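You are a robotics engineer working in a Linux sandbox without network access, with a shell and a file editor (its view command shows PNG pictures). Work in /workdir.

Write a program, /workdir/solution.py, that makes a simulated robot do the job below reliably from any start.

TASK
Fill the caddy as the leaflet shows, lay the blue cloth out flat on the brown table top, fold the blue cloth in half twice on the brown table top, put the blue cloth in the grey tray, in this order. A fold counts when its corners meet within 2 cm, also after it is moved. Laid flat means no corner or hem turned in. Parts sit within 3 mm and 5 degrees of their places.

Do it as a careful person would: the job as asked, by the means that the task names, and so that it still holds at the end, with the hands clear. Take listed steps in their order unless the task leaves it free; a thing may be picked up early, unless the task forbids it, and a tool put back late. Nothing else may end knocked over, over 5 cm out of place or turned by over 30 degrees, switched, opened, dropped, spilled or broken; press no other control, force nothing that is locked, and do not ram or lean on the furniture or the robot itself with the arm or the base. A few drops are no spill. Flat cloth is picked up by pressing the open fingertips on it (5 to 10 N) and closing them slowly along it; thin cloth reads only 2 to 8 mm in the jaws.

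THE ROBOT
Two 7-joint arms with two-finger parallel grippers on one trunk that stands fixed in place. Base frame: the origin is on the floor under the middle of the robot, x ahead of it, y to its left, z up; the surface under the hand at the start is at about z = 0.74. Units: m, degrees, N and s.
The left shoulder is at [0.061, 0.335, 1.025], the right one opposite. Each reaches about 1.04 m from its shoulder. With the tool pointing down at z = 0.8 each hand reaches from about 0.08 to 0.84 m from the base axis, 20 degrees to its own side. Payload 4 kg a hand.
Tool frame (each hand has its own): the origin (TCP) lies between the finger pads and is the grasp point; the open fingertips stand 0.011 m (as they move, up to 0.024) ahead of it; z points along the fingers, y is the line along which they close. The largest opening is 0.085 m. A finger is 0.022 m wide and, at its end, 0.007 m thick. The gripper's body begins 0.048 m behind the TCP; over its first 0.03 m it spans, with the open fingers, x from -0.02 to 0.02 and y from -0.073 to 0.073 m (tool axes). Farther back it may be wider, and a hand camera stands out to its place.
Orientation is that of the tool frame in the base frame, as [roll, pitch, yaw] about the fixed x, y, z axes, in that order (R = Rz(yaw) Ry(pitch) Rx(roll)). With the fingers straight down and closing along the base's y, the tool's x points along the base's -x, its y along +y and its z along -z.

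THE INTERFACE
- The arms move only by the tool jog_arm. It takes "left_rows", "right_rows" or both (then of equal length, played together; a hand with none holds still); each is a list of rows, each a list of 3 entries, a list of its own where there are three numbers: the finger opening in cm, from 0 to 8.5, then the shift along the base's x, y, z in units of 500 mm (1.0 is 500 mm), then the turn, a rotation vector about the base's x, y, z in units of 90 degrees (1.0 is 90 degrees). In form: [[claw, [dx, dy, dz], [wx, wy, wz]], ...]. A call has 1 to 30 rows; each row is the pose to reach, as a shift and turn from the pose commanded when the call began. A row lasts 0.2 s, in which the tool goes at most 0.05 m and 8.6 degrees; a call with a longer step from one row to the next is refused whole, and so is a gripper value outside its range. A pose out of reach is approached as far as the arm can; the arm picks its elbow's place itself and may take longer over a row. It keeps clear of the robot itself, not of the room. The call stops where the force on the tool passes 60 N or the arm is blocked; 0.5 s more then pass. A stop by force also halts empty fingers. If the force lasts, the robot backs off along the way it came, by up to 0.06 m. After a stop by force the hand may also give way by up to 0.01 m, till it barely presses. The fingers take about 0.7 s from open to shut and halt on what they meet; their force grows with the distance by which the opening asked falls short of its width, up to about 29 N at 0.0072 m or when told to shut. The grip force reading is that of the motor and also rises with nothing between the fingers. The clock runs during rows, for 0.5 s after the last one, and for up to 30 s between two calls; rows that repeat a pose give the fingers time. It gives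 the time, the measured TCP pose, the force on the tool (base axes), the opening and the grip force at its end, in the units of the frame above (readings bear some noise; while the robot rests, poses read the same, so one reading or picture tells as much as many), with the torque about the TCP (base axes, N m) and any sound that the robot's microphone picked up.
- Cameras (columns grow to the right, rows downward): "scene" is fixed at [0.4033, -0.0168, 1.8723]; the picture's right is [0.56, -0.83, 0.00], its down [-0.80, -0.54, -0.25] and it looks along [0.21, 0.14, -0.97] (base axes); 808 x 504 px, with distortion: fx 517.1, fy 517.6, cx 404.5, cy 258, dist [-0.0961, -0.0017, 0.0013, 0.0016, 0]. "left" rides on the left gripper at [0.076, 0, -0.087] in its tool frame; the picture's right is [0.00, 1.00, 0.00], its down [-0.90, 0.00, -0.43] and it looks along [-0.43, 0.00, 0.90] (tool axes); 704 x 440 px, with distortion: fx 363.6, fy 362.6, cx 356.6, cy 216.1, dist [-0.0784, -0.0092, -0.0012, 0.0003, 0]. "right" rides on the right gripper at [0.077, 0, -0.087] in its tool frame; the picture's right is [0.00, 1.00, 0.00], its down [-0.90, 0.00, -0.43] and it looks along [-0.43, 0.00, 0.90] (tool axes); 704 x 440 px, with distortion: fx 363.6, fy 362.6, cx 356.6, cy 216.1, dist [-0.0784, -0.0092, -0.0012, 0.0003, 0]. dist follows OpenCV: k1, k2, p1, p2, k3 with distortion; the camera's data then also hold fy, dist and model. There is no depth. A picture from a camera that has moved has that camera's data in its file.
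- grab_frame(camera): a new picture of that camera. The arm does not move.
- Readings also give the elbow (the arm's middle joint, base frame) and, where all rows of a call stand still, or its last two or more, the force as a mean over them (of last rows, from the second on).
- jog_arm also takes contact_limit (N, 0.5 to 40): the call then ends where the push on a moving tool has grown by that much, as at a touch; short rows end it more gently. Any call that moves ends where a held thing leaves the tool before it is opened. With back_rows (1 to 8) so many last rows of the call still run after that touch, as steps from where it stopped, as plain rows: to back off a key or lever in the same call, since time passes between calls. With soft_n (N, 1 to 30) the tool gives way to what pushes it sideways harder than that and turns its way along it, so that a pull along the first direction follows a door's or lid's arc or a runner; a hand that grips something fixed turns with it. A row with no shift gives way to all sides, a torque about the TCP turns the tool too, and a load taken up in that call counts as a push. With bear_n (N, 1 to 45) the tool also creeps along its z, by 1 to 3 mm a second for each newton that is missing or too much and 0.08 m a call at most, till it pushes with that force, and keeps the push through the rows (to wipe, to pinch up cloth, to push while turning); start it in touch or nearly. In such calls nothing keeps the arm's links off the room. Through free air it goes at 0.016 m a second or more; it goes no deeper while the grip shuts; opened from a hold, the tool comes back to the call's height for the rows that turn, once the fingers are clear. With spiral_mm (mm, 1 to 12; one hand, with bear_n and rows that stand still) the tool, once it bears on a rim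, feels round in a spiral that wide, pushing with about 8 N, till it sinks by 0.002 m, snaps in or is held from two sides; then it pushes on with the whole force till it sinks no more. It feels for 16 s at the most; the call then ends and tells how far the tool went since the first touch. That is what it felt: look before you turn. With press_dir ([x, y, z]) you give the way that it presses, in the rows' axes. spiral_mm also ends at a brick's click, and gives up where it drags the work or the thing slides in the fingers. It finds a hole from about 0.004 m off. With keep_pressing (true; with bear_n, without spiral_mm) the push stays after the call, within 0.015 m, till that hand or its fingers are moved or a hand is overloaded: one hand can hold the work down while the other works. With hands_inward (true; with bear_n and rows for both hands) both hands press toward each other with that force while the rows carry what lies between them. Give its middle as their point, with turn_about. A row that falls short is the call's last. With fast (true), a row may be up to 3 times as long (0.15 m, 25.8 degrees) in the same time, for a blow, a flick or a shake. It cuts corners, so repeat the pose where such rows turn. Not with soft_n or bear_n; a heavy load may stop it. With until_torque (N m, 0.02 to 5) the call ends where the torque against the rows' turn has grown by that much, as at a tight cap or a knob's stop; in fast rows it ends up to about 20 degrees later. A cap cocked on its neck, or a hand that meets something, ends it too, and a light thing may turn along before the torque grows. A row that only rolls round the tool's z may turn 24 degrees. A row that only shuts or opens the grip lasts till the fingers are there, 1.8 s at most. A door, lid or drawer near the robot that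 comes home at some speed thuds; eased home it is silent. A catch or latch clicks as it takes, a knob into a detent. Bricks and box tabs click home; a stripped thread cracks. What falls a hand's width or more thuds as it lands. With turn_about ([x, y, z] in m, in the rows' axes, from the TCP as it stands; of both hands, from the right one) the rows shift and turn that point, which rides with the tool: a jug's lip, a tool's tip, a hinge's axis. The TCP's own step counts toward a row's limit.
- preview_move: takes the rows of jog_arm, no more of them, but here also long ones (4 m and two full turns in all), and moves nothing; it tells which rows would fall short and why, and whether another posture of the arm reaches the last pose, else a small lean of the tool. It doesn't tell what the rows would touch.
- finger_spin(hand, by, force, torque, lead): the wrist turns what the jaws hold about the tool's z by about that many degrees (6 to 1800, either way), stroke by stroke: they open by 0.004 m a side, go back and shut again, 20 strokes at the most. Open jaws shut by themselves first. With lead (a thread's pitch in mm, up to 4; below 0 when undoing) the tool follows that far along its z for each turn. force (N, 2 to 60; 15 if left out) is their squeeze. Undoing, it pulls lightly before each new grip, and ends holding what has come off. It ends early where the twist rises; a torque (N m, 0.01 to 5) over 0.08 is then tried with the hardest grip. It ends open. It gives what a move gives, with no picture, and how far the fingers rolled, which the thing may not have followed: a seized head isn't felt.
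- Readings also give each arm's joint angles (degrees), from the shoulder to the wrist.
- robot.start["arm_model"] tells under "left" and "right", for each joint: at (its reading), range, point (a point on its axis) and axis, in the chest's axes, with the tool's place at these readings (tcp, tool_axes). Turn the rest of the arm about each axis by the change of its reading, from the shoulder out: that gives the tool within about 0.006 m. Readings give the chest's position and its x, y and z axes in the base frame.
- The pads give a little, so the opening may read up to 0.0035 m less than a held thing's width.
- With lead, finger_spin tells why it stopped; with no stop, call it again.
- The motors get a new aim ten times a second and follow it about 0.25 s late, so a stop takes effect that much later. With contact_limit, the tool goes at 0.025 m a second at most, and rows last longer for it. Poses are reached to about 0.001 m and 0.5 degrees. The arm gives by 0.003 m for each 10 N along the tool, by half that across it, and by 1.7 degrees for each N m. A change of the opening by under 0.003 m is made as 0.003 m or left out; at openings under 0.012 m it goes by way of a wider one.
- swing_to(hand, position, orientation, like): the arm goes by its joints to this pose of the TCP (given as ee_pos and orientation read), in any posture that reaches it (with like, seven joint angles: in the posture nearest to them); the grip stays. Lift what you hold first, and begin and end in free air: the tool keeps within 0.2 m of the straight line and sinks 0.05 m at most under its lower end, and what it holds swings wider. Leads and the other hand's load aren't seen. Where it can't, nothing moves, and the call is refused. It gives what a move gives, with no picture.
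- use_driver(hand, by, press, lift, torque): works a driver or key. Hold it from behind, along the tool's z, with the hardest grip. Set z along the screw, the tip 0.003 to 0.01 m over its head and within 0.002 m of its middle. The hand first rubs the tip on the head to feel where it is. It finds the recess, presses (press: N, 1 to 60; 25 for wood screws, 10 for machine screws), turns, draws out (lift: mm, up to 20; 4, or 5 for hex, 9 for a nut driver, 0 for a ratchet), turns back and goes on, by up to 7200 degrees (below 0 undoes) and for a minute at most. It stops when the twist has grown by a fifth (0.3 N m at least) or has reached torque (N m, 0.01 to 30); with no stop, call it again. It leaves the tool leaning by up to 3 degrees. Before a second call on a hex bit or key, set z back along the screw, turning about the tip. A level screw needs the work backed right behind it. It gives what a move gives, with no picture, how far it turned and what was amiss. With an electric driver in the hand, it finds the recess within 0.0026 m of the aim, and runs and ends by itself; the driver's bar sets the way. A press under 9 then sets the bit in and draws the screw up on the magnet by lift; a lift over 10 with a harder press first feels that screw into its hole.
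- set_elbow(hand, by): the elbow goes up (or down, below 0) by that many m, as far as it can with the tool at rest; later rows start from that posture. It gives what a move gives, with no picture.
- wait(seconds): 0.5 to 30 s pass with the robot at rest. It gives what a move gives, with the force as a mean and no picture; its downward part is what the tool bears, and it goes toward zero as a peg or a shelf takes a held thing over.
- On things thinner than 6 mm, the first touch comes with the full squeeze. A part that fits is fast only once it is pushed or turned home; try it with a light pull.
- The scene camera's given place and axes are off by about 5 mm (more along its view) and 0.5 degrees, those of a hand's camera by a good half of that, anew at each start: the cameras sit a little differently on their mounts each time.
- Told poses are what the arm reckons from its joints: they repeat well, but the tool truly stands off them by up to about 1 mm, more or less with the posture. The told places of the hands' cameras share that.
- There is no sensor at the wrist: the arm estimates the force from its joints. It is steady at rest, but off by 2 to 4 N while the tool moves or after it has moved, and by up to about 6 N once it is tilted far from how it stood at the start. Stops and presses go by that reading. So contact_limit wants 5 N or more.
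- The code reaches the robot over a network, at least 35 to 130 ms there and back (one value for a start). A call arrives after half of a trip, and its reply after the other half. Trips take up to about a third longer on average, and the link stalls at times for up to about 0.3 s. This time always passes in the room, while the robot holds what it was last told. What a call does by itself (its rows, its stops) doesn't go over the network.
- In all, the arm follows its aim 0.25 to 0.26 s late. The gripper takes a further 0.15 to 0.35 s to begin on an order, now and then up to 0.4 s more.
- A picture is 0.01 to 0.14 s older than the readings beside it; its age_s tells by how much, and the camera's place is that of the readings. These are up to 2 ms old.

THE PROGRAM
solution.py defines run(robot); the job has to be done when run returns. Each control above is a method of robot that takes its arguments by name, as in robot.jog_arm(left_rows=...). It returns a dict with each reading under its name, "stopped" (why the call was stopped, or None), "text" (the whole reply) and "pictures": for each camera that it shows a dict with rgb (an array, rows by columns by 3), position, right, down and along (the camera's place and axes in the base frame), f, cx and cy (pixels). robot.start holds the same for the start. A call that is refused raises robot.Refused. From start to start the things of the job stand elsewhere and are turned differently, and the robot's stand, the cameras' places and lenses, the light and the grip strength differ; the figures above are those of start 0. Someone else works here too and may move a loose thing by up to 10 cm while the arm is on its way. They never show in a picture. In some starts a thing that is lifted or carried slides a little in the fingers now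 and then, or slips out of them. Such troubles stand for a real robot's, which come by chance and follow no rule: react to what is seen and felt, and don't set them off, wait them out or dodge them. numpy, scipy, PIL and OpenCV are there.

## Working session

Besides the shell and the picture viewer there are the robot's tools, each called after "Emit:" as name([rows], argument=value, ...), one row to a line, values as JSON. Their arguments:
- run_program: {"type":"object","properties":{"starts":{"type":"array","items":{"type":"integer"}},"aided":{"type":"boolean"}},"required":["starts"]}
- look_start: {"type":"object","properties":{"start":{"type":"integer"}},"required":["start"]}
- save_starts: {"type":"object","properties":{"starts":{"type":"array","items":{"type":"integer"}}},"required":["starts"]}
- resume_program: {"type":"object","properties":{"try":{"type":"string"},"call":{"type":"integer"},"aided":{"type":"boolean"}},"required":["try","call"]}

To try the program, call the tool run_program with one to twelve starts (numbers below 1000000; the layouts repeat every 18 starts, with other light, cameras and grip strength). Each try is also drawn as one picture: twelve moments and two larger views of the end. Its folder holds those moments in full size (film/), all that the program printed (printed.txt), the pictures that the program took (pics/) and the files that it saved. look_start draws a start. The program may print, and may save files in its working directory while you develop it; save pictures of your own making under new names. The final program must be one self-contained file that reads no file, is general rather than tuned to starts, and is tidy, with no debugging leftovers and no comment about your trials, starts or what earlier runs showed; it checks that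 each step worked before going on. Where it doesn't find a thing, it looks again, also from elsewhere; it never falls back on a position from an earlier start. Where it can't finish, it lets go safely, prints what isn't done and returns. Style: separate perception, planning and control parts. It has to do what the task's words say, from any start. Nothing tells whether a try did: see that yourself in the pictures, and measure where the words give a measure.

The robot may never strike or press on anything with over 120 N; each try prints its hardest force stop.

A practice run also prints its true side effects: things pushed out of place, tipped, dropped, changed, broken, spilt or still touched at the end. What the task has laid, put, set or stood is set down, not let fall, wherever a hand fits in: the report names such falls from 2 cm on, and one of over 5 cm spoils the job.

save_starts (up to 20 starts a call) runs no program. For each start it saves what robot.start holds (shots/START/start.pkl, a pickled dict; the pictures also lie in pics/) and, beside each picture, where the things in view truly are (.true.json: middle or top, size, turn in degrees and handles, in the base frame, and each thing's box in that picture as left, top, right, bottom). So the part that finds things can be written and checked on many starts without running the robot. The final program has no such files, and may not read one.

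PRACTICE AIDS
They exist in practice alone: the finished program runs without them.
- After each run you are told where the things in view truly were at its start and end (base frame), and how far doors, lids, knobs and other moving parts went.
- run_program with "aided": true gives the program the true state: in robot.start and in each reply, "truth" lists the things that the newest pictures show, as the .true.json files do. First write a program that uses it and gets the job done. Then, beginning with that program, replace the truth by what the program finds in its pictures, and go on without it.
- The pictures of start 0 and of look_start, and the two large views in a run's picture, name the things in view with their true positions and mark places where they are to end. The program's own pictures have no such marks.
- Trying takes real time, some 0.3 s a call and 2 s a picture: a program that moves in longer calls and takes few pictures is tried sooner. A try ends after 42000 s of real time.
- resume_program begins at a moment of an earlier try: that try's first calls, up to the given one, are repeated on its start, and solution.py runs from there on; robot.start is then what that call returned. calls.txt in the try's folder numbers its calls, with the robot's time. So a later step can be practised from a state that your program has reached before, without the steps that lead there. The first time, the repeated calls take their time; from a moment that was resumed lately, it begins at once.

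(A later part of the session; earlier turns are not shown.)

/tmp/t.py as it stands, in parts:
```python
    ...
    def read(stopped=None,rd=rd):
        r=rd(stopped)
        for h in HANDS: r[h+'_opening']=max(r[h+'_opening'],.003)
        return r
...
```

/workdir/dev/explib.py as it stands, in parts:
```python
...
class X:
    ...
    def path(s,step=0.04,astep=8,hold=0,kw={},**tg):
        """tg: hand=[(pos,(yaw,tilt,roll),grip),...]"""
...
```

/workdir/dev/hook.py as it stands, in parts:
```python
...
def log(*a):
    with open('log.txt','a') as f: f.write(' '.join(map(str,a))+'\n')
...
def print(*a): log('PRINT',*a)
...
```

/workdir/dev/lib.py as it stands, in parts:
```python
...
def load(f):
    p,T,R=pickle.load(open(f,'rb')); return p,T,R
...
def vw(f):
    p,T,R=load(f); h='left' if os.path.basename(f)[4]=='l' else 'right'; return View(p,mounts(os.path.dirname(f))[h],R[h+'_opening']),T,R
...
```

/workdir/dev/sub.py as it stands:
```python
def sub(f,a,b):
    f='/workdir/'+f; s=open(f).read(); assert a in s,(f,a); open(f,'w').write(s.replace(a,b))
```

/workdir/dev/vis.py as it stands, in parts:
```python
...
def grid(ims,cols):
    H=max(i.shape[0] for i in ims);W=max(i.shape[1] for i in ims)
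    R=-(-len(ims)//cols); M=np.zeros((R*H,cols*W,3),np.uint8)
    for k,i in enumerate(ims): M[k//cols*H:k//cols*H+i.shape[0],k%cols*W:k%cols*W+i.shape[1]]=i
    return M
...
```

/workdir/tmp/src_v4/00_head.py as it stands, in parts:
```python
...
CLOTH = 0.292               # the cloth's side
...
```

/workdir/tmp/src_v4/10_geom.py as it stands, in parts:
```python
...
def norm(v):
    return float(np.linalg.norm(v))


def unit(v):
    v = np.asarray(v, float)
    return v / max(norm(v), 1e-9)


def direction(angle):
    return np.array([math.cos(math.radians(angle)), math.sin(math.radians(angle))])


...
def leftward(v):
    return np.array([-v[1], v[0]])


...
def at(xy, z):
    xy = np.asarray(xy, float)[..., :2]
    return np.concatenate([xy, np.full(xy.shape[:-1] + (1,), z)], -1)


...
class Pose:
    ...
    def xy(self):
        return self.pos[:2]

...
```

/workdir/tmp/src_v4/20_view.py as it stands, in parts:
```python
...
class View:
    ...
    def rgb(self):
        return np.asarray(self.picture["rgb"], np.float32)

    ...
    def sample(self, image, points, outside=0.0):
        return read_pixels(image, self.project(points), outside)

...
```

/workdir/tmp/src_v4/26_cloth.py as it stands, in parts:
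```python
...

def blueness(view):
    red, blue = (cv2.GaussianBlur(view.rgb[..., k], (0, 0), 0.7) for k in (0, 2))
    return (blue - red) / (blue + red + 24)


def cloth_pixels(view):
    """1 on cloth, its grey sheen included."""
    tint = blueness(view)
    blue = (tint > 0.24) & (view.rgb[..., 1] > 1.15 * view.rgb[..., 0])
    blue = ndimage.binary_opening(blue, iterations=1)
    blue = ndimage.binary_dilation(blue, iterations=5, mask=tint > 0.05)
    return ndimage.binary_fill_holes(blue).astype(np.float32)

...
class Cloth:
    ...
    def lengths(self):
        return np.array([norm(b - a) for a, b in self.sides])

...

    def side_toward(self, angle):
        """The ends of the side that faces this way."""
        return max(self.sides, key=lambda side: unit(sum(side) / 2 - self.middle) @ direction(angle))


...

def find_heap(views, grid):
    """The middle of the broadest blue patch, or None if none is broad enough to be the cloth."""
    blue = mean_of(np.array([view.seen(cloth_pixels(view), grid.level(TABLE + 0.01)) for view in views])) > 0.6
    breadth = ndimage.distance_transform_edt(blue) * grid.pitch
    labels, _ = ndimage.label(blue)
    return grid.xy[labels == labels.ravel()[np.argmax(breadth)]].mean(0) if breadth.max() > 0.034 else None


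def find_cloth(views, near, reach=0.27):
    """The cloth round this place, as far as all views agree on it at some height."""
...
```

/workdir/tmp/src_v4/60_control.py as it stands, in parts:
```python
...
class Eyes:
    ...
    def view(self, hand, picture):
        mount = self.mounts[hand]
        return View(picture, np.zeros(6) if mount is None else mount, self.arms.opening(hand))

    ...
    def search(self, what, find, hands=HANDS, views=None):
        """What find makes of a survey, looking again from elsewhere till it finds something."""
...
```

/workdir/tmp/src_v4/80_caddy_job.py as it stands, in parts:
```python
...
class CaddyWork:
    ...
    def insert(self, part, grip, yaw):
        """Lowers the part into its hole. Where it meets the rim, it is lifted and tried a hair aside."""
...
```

```bash
cd /workdir && python3 - <<'E'
exec(open('/workdir/dev/lib.py').read())
rows=pickle.load(open('tmp/t34.pkl','rb'))
for d in sorted(glob.glob('runs/037_start*')+glob.glob('runs/040_start*')):
    L=[l for l in open(d+'/log.txt') if l.startswith('LOOK')]
    for i,l in enumerate(L[:-1]):
        if float(l.split()[2])>.96 and .45<float(L[i+1].split()[2])<.56 and ':' in L[i+1]:
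            n=int(re.search(r'#(\d+)',l)[1]); R=[r for r in rows if r[0]==d[5:8]+d[-2:] and r[1]==n]
            C=np.array(json.loads(re.search(r'\[\[.*\]\]',L[i+1])[0]))
            print(d[-2:],' '.join(f'z{r[2]:2.0f}/e{r[4]:2.0f}/g{r[5]:2.0f}/x{r[6]:2.0f}' for r in R),'F1',re.findall(r' \d\d:(\d+)',L[i+1]),C[:,2].tolist())
E
```

```text
66 z 9/e12/g 4/x 2 z 3/e 9/g 3/x 4 z 2/e 6/g 7/x 3 z 1/e 5/g 3/x 3 F1 ['5', '12'] [1, 1, 12, 2]
67 z 2/e 3/g 3/x 1 z 1/e 3/g 3/x 2 z 1/e-1/g 4/x 7 z15/e16/g 5/x 5 F1 ['22', '4'] [1, 19, 5, 1]
68 z 1/e 3/g 2/x 1 z 9/e 9/g 7/x 2 z 1/e 4/g 1/x 4 z 1/e 5/g 5/x 2 F1 ['6', '9'] [1, 1, 5, 2]
70 z 1/e-1/g 5/x 5 z 8/e 5/g 3/x 2 z 1/e-1/g 4/x 2 z 1/e 1/g-0/x 2 F1 ['3', '10'] [1, 1, 1, 1]
72 z 5/e 5/g 4/x 1 z 2/e 6/g 3/x 2 z 1/e-1/g 3/x 4 z 1/e 0/g 2/x 4 F1 ['2', '4'] [1, 1, 3, 3]
73 z 1/e 0/g-1/x 5 z 1/e 3/g 0/x 2 z 2/e 4/g 6/x 0 z 3/e 6/g 5/x 1 F1 ['4', '6'] [4, 1, 1, 4]
74 z 1/e 5/g 2/x 2 z 2/e 5/g 5/x 3 z 7/e10/g 2/x 4 z 3/e 9/g 3/x 0 F1 ['7', '7'] [7, 1, 4, 8]
75 z11/e 7/g 8/x 4 z10/e 7/g 2/x 1 z 1/e-3/g 4/x 5 z 1/e 0/g 1/x 3 F1 ['19', '2'] [1, 1, 1, 1]
76 z 1/e-1/g 1/x 3 z 1/e 4/g 4/x 2 z 4/e 5/g 5/x 0 z 5/e 2/g 1/x 2 F1 ['1', '8'] [2, 1, 1, 8]
78 z 5/e 3/g 1/x 2 z 1/e 0/g 3/x 1 z 2/e 0/g 3/x 1 z 5/e 6/g 4/x 1 F1 ['6', '8'] [6, 10, 8, 1]
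79 z 2/e-0/g 4/x 4 z11/e 4/g10/x 5 z 3/e 1/g 5/x 1 z 1/e-1/g 2/x 1 F1 ['8', '4'] [8, 1, 5, 7]
80 z 2/e-1/g 1/x 1 z 8/e 7/g 5/x 2 z 2/e-0/g 2/x 3 z 1/e-3/g 2/x 1 F1 ['4', '8'] [1, 5, 1, 1]
81 z 2/e 7/g 5/x 3 z 1/e12/g 6/x 7 z 1/e 2/g 5/x 1 z 2/e 4/g 2/x 3 F1 ['5', '8'] [10, 2, 1, 7]
82 z 1/e-2/g 2/x 5 z14/e 9/g 4/x 3 z 1/e-1/g 6/x 2 z 1/e 0/g 4/x 1 F1 ['13', '12'] [7, 3, 1, 4]
83 z 4/e 6/g 4/x 1 z 1/e 9/g 5/x 1 z 1/e 4/g-1/x 2 z 1/e 7/g 5/x 4 F1 ['3', '2'] [8, 10, 11, 9]
84 z 9/e15/g 3/x 4 z 2/e 8/g 4/x 3 z 1/e 5/g 3/x 2 z 1/e20/g 8/x13 F1 ['4', '7'] [2, 1, 1, 3]
85 z 3/e 4/g 2/x 6 z 7/e23/g13/x12 z 2/e 4/g 5/x 1 z 2/e 1/g 2/x 3 F1 ['9', '24'] [1, 1, 4, 5]
86 z 1/e 2/g 4/x 3 z 1/e-2/g 1/x 9 z 2/e 2/g 5/x 2 z 1/e 3/g 3/x 1 F1 ['7', '5'] [4, 1, 2, 1]
87 z12/e12/g 6/x 3 z 2/e10/g 5/x 3 z 1/e 4/g 3/x 1 z14/e11/g 6/x 2 F1 ['16', '12'] [15, 1, 4, 14]
88 z 4/e 6/g 3/x 1 z 3/e 5/g 1/x 3 z 1/e 5/g 1/x 4 z 1/e 5/g 2/x 1 F1 ['4', '6'] [4, 1, 4, 1]
89 z 1/e 4/g 4/x 3 z 2/e 7/g 0/x 2 z 3/e 4/g 3/x 2 z 3/e 7/g 2/x 4 F1 ['7', '4'] [7, 1, 2, 3]
```

```bash
cd /workdir && cat > dev/t35.py <<'E'
exec(open('/workdir/dev/lib.py').read())
def strict(view):
    tint=blueness(view); return ndimage.binary_fill_holes(ndimage.binary_opening((tint>.2)&(view.rgb[...,1]>1.1*view.rgb[...,0]),iterations=1)).astype(np.float32)
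loose=cloth_pixels
print('half: estimate - true midpoint along hem (tips, edges | strict tips, edges), layer offset, hem length top/bottom')
for d in sorted(glob.glob('runs/037_start*')+glob.glob('runs/040_start*')):
    L=[l for l in open(d+'/log.txt') if l.startswith('LOOK')]
    for i,l in enumerate(L[1:],1):
        if float(L[i-1].split()[2])>.96 and .45<float(l.split()[2])<.56 and ':' in l:
            n=int(re.search(r'#(\d+)',l)[1]); (a,T,_),(b,_,_)=vw(f'{d}/p{n-1:03d}l_look.pkl'),vw(f'{d}/p{n:03d}r_look.pkl'); t=T['blue cloth']; C=np.array(t['own_corners']); out=[]
            for cloth_pixels in (loose,strict):
                c=find_cloth([a,b],t['centre'][:2]); p,q=c.side_toward(-90); u=unit(q-p); v=leftward(u); m=C[:,:2].mean(0)
                o=c.outline; uv=np.column_stack([(o-m)@u,(o-(p+q)/2)@v]); band=(uv[:,1]>.012)&(uv[:,1]<.035)
                out+=[((p+q)/2-m)@u*1e3,(np.median(uv[band&(uv[:,0]>0),0])+np.median(uv[band&(uv[:,0]<0),0]))/2*1e3,((p+q)/2-m)@v*1e3]
            U=np.sort((C[:,:2]-m)@u*1e3)
            print(d[-2:],np.round(out,1),U.round())
print('quarter: tip - true outermost (u,v) loose | strict')
for d in sorted(glob.glob('runs/037_start*')):
    for l in open(d+'/log.txt'):
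        m=re.match(r'LOOK sh (\S+).*#(\d+)',l)
        if m and .24<float(m[1])<.31 and len(re.findall(r' \d\d:\d',l))==6:
            n=int(m[2]); (a,T,_),(b,_,_)=vw(f'{d}/p{n-1:03d}l_look.pkl'),vw(f'{d}/p{n:03d}r_look.pkl'); t=T['blue cloth']; C=np.array(t['own_corners']); out=[]
            for cloth_pixels in (loose,strict):
                c=find_cloth([a,b],t['centre'][:2]); k=min(c.corners,key=lambda k:norm(k.xy-C[:,:2].mean(0))); out+=[(k.xy@k.inward-(C[:,:2]@k.inward).min())*1e3,c.share*100]
            print(d[-2:],n,'tray' if C[:,2].min()>.7435 else 'table',np.round(out,1))
E
python3 dev/t35.py
```

```text
half: estimate - true midpoint along hem (tips, edges | strict tips, edges), layer offset, hem length top/bottom
66 [-0.2 -0.4  1.   0.4  0.   3.5] [-149. -144.  146.  148.]
67 [-3.7 -2.1  0.9 -0.2 -1.7  2.6] [-151. -139.  144.  145.]
68 [2.1 0.4 1.8 0.  0.3 1.5] [-146. -143.  142.  148.]
70 [-0.7 -0.2  1.8 -1.1  0.3  2.4] [-152. -144.  147.  150.]
72 [1.2 1.1 1.3 1.5 0.9 2.9] [-148. -146.  145.  148.]
73 [2.9 2.2 0.3 3.1 2.4 1.3] [-147. -147.  144.  149.]
74 [3.3 3.2 3.  2.8 3.1 4.4] [-147. -147.  145.  150.]
75 [ 2.3  3.7 -5.   2.6  4.1 -0.8] [-144. -142.  139.  148.]
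76 [-0.6 -0.6  1.5  0.  -0.1  3.5] [-149. -147.  148.  148.]
78 [ 1.1 -1.4  0.5  1.2 -1.2  1.6] [-146. -146.  145.  148.]
79 [ 1.7 -0.5 -0.9  1.5 -0.3 -0.9] [-147. -146.  144.  148.]
80 [-0.3 -2.  -2.2  0.1 -1.7 -1.3] [-150. -143.  146.  147.]
81 [ 3.7 -0.6 -0.9  3.2 -0.7  0.3] [-146. -145.  144.  146.]
82 [ 2.9  3.5 -5.6  2.7  3.4 -4.5] [-144. -143.  138.  148.]
83 [-1.8 -0.2  3.  -1.   0.   4.3] [-147. -146.  146.  148.]
84 [1.4 1.  0.4 1.1 0.9 1.8] [-149. -146.  145.  149.]
85 [-1.2 -1.8 -2.2 -0.4 -1.5 -1.1] [-154. -135.  140.  148.]
86 [ 2.  -1.4  0.1  2.3 -1.4  0.8] [-148. -145.  143.  150.]
87 [ 3.5  3.9 -2.   4.2  4.2 -0.7] [-145. -142.  140.  147.]
88 [1.2 2.  2.3 1.3 2.  3.1] [-148. -145.  145.  147.]
89 [-0.5 -0.8  1.  -0.1 -1.   2.1] [-147. -146.  145.  148.]
quarter: tip - true outermost (u,v) loose | strict
66 231 table [ 1.5 25.   3.6 24.1]
66 253 table [ 2.  25.   3.6 24.1]
66 268 tray [ 0.2 28.1  4.2 24.8]
67 314 table [ 4.3 25.7  6.4 24.8]
67 336 table [ 4.3 25.8  6.4 24.8]
67 352 tray [-0.4 28.6  4.3 25.5]
68 215 table [ 1.3 25.5  2.5 24.7]
68 237 table [ 1.5 25.3  3.1 24.5]
68 252 tray [-2.4 29.3  3.1 25.7]
70 301 table [ 0.1 26.8  2.3 25.7]
70 323 table [ 0.3 26.9  1.7 25.7]
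70 336 table [-0.6 27.4  1.6 26.3]
70 349 table [ 0.8 27.3  2.5 26.2]
70 362 table [-0.1 27.4  2.3 26.3]
70 375 table [ 0.8 27.3  3.3 26.1]
72 181 table [ 2.7 26.5  4.8 25.5]
72 202 table [ 2.5 26.5  4.8 25.4]
73 203 table [ 1.5 26.2  3.4 25.2]
73 225 table [ 1.3 26.1  3.2 25.2]
73 241 tray [-0.6 29.9  3.6 26.1]
74 199 table [ 2.2 26.1  4.4 25.2]
74 221 table [ 2.5 26.   4.5 25.2]
74 237 tray [ 0.1 30.1  3.7 26.1]
75 197 table [ 0.6 25.6  3.2 24.6]
75 218 table [ 1.  25.7  2.5 24.6]
75 234 tray [-2.3 28.5  2.8 25.2]
```

```bash
cd /workdir && cat > dev/t36.py <<'E'
# t36.py out rundir... : right camera at fold-2 take and lay
exec(open('/workdir/dev/lib.py').read()); sys.path.insert(0,'dev'); import vis
ims=[]
for d in sys.argv[2:]:
    L=open(d+'/log.txt').read().split('\n')
    K=[i for i,l in enumerate(L) if l.startswith('  take') and ' l:' in l and 'r:[' in l and len(re.findall(r' \d\d:',l))]
    if not K: continue
    k=K[-1]; j=next(i for i in range(k,len(L)) if L[i].startswith('  lay'))
    for i in (k,j):
        n=int(re.search(r'#(\d+)',L[i])[1]); f=f'{d}/p{n+2:03d}r_snap.pkl'
        im=np.array(load(f)[0]['rgb'])[185:285,290:430,::-1].copy(); im=(255*(im/255.)**.55).astype(np.uint8); im=cv2.resize(im,None,fx=1.75,fy=1.75,interpolation=cv2.INTER_CUBIC)
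        cv2.putText(im,d[5:8]+'/'+d[14:]+' '+re.search(r'r:(\[.*?\]o[\d.]+)',L[i])[1],(2,12),0,.38,(255,255,255),1); ims.append(im)
cv2.imwrite(sys.argv[1],vis.grid(ims,6))
E
python3 dev/t36.py tmp/a.png runs/037_start{66,67,68,70,72,73,74,75} runs/040_start{80,82,84,88,89} runs/046_start80; diff <(sed -n '/def take(self, hold)/,/return self.held/p' src/86_cloth_job.py) <(sed -n '/def take(self, hold)/,/return self.held/p' tmp/src_v4/86_cloth_job.py)
```

```text
5c5
<         self.arms.follow({h: [self.arms.pose(h).shifted(z * UP) for z in (0.001, 0.002, 0.003, 0.014)] for h in hold.pinches})
---
>         self.arms.rise(hold.pinches, 0.014)Traceback (most recent call last):
  File "/workdir/dev/t36.py", line 12, in <module>
    cv2.putText(im,d[5:8]+'/'+d[14:]+' '+re.search(r'r:(\[.*?\]o[\d.]+)',L[i])[1],(2,12),0,.38,(255,255,255),1); ims.append(im)
                                         ~~~~~~~~~~~~~~~~~~~~~~~~~~~~~~~~~~~~~^^^
TypeError: 'NoneType' object is not subscriptable
```

View /workdir/tmp/a.png

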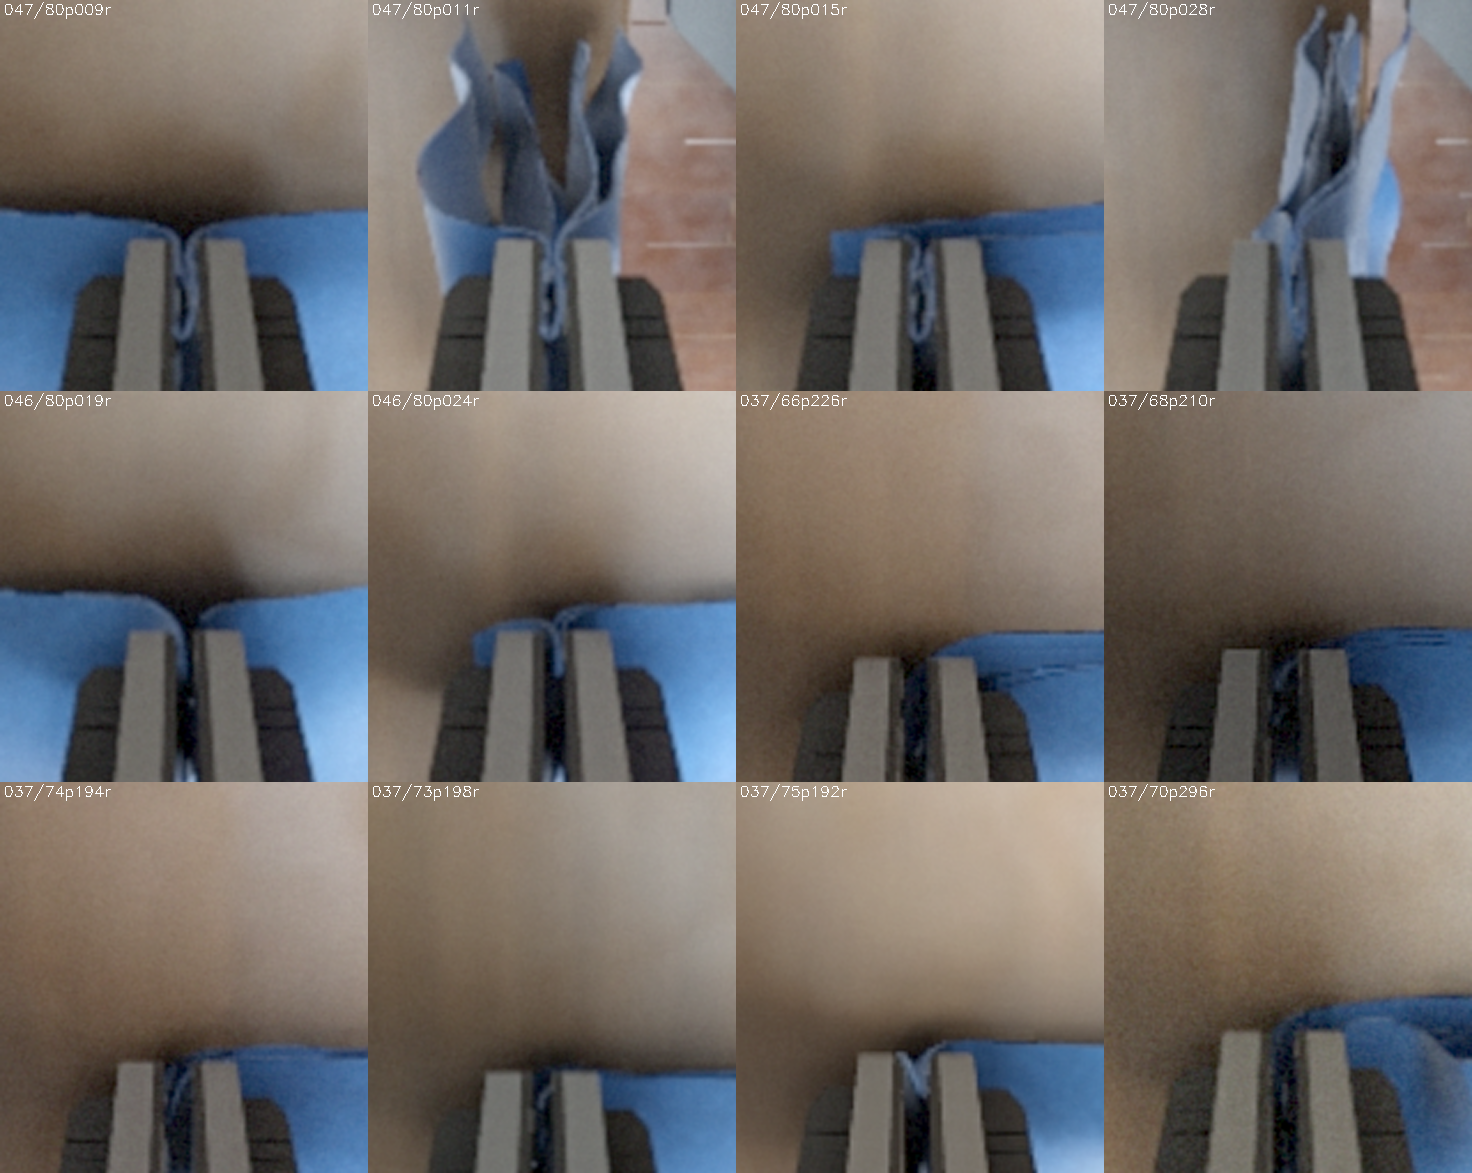

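```bash
cd /workdir && sed -i "s/re.search(r'r:(\\\\\[.\*?\\\\\]o\[\\\\d.\]+)',L\[i\])\[1\]/(re.findall(r'r:(\\\\S+)',L[i])+[''])[0]/" dev/t36.py && grep -c findall dev/t36.py && python3 dev/t36.py tmp/b.png runs/037_start{66,67,68,70,72,73,74,75} runs/040_start{80,82,84,88,89} runs/046_start80 && echo ok
```

```text
2
ok
```

View /workdir/tmp/b.png

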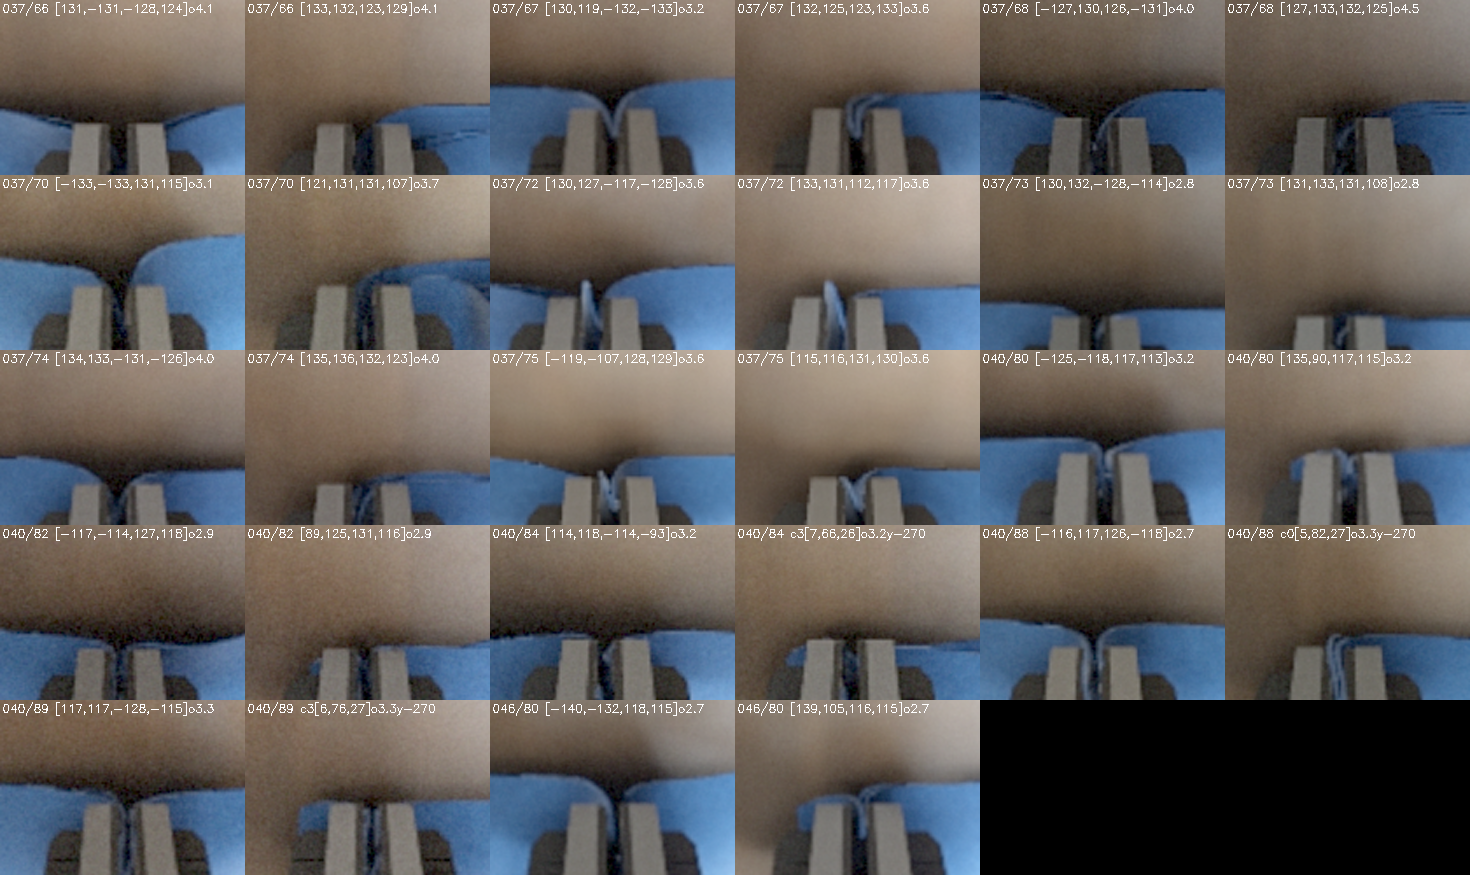

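```bash
cd /workdir
cp -r src tmp/src_v5; cat dev/sub.py; python3 - <<'E'
import sys; sys.path.insert(0,'/workdir/dev')
from sub import sub
f='/workdir/src/26_cloth.py'
sub(f,'''def blueness(view):
    red, blue = (cv2.GaussianBlur(view.rgb[..., k], (0, 0), 0.7) for k in (0, 2))
    return (blue - red) / (blue + red + 24)


def cloth_pixels(view):
    """1 on cloth, its grey sheen included."""
    tint = blueness(view)
    blue = (tint > 0.24) & (view.rgb[..., 1] > 1.15 * view.rgb[..., 0])
    blue = ndimage.binary_opening(blue, iterations=1)
    blue = ndimage.binary_dilation(blue, iterations=5, mask=tint > 0.05)
''','''def cloth_pixels(view, sheen=5):
    """1 on cloth: on what is blue, and on the grey sheen within so many pixels of it."""
    red, blue = (cv2.GaussianBlur(view.rgb[..., k], (0, 0), 0.7) for k in (0, 2))
    tint = (blue - red) / (blue + red + 24)
    blue = (tint > 0.24) & (view.rgb[..., 1] > 1.15 * view.rgb[..., 0])
    blue = ndimage.binary_opening(blue, iterations=1)
    blue = ndimage.binary_dilation(blue, iterations=sheen, mask=tint > 0.05)
''')
sub(f,'''    def side_toward(self, angle):''','''    def corner_toward(self, angle):
        return max(self.corners, key=lambda corner: corner.xy @ direction(angle))

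    def side_toward(self, angle):''')
sub(f,'''def find_heap(views, grid):''','''def lies_folded(cloth, folds):
    """Whether the outline is that of the square halved once or twice."""
    return abs(cloth.share * 2 ** folds - 1.04) < 0.1 * folds and abs(cloth.lengths.min() - CLOTH / 2) < 0.02


def edge_beyond(view, spot, way, z):
    """How far the cloth reaches past this spot in this direction, as a close picture shows it."""
    steps, pitch = np.linspace(-0.016, 0.016, 129, retstep=True)
    lines = spot + steps[:, None] * way + np.linspace(-0.009, 0.009, 7)[:, None, None] * leftward(way)
    return steps[0] + pitch * float(np.median(view.sample(cloth_pixels(view, sheen=1), at(lines, z)).sum(1)))


def find_heap(views, grid):''')
E
grep -n "blueness" src/*.py; cat src/80_caddy_job.py | sed -n 1,60p
```

```text
def sub(f,a,b):
    f='/workdir/'+f; s=open(f).read(); assert a in s,(f,a); open(f,'w').write(s.replace(a,b))
src/26_cloth.py:3:def blueness(view):
src/26_cloth.py:10:    tint = blueness(view)
# ---------------------------------------------------------------- the job: the caddy

class CaddyWork:
    """Puts the parts into the caddy with the left hand, in the leaflet's order."""

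    HAND = "left"
    NUDGES = np.array([(0, 0), (0, 0), (1, 0), (-1, 0), (0, 1), (0, -1), (1, 1), (-1, -1), (1, -1), (-1, 1)]) * 0.0014

    def __init__(self, arms, eyes):
        self.arms, self.eyes = arms, eyes
        self.caddy, self.loose, self.seated, self.views = None, {}, [], []

    def fill(self, views):
        self.scan(views)
        for part in PARTS:
            for attempt in itertools.count(1):
                try:
                    self.put(part)
                    break
                except Trouble as trouble:
                    if attempt == 6:
                        raise Trouble(f"the {part.name} is not in the caddy: {trouble}")
                    print(f"{part.name}: {trouble}; looking again")
                    self.arms.let_go()
                    self.scan(self.eyes.survey([self.HAND], attempt - 1))
        return self.caddy

    def scan(self, views):
        """Finds the caddy and the parts that are not in it."""
        self.views = views
        self.locate_caddy(views)
        self.loose = {part: find_part(views, part, TABLE_GRID) for part in PARTS if part not in self.seated}

    def locate_caddy(self, views=None):
        like = self.caddy.yaw if self.seated else None
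        self.caddy = self.eyes.search("caddy", lambda seen: find_caddy(seen, TABLE_GRID, self.in_caddy(), like), [self.HAND], views)

    def hole(self, part):
        return at(self.caddy.point([part.place, 0]), CADDY_FLOOR)

    def in_caddy(self):
        return [(part, Stance(self.hole(part))) for part in self.seated]

    def posts(self, but=None):
        standing = [(p, s) for p, s in [*self.loose.items(), *self.in_caddy()] if p != but and s and s.upright]
        return [post for part, stance in standing for post in part_posts(part, stance.foot)]

    def put(self, part):
        if self.loose[part] is None:
            self.loose[part] = self.eyes.search(part.name, lambda seen: find_part(seen, part, TABLE_GRID), [self.HAND])
        if not self.loose[part].upright:
            self.stand_up(part)
        grip = self.pick(part)
        self.insert(part, *self.aim(part, grip))
        self.check_seat(part)

    def close_look(self, part, pose):
        """Looks at a loose part from this pose. Returns whether it is still where it was thought to be."""
        self.arms.travel({self.HAND: pose}, OPEN, over=0.9)
        view, before = self.eyes.look(self.HAND), self.loose[part]Traceback (most recent call last):
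  File "<stdin>", line 4, in <module>
  File "/workdir/dev/sub.py", line 2, in sub
    f='/workdir/'+f; s=open(f).read(); assert a in s,(f,a); open(f,'w').write(s.replace(a,b))
                       ~~~~^^^
FileNotFoundError: [Errno 2] No such file or directory: '/workdir//workdir/src/26_cloth.py'
```

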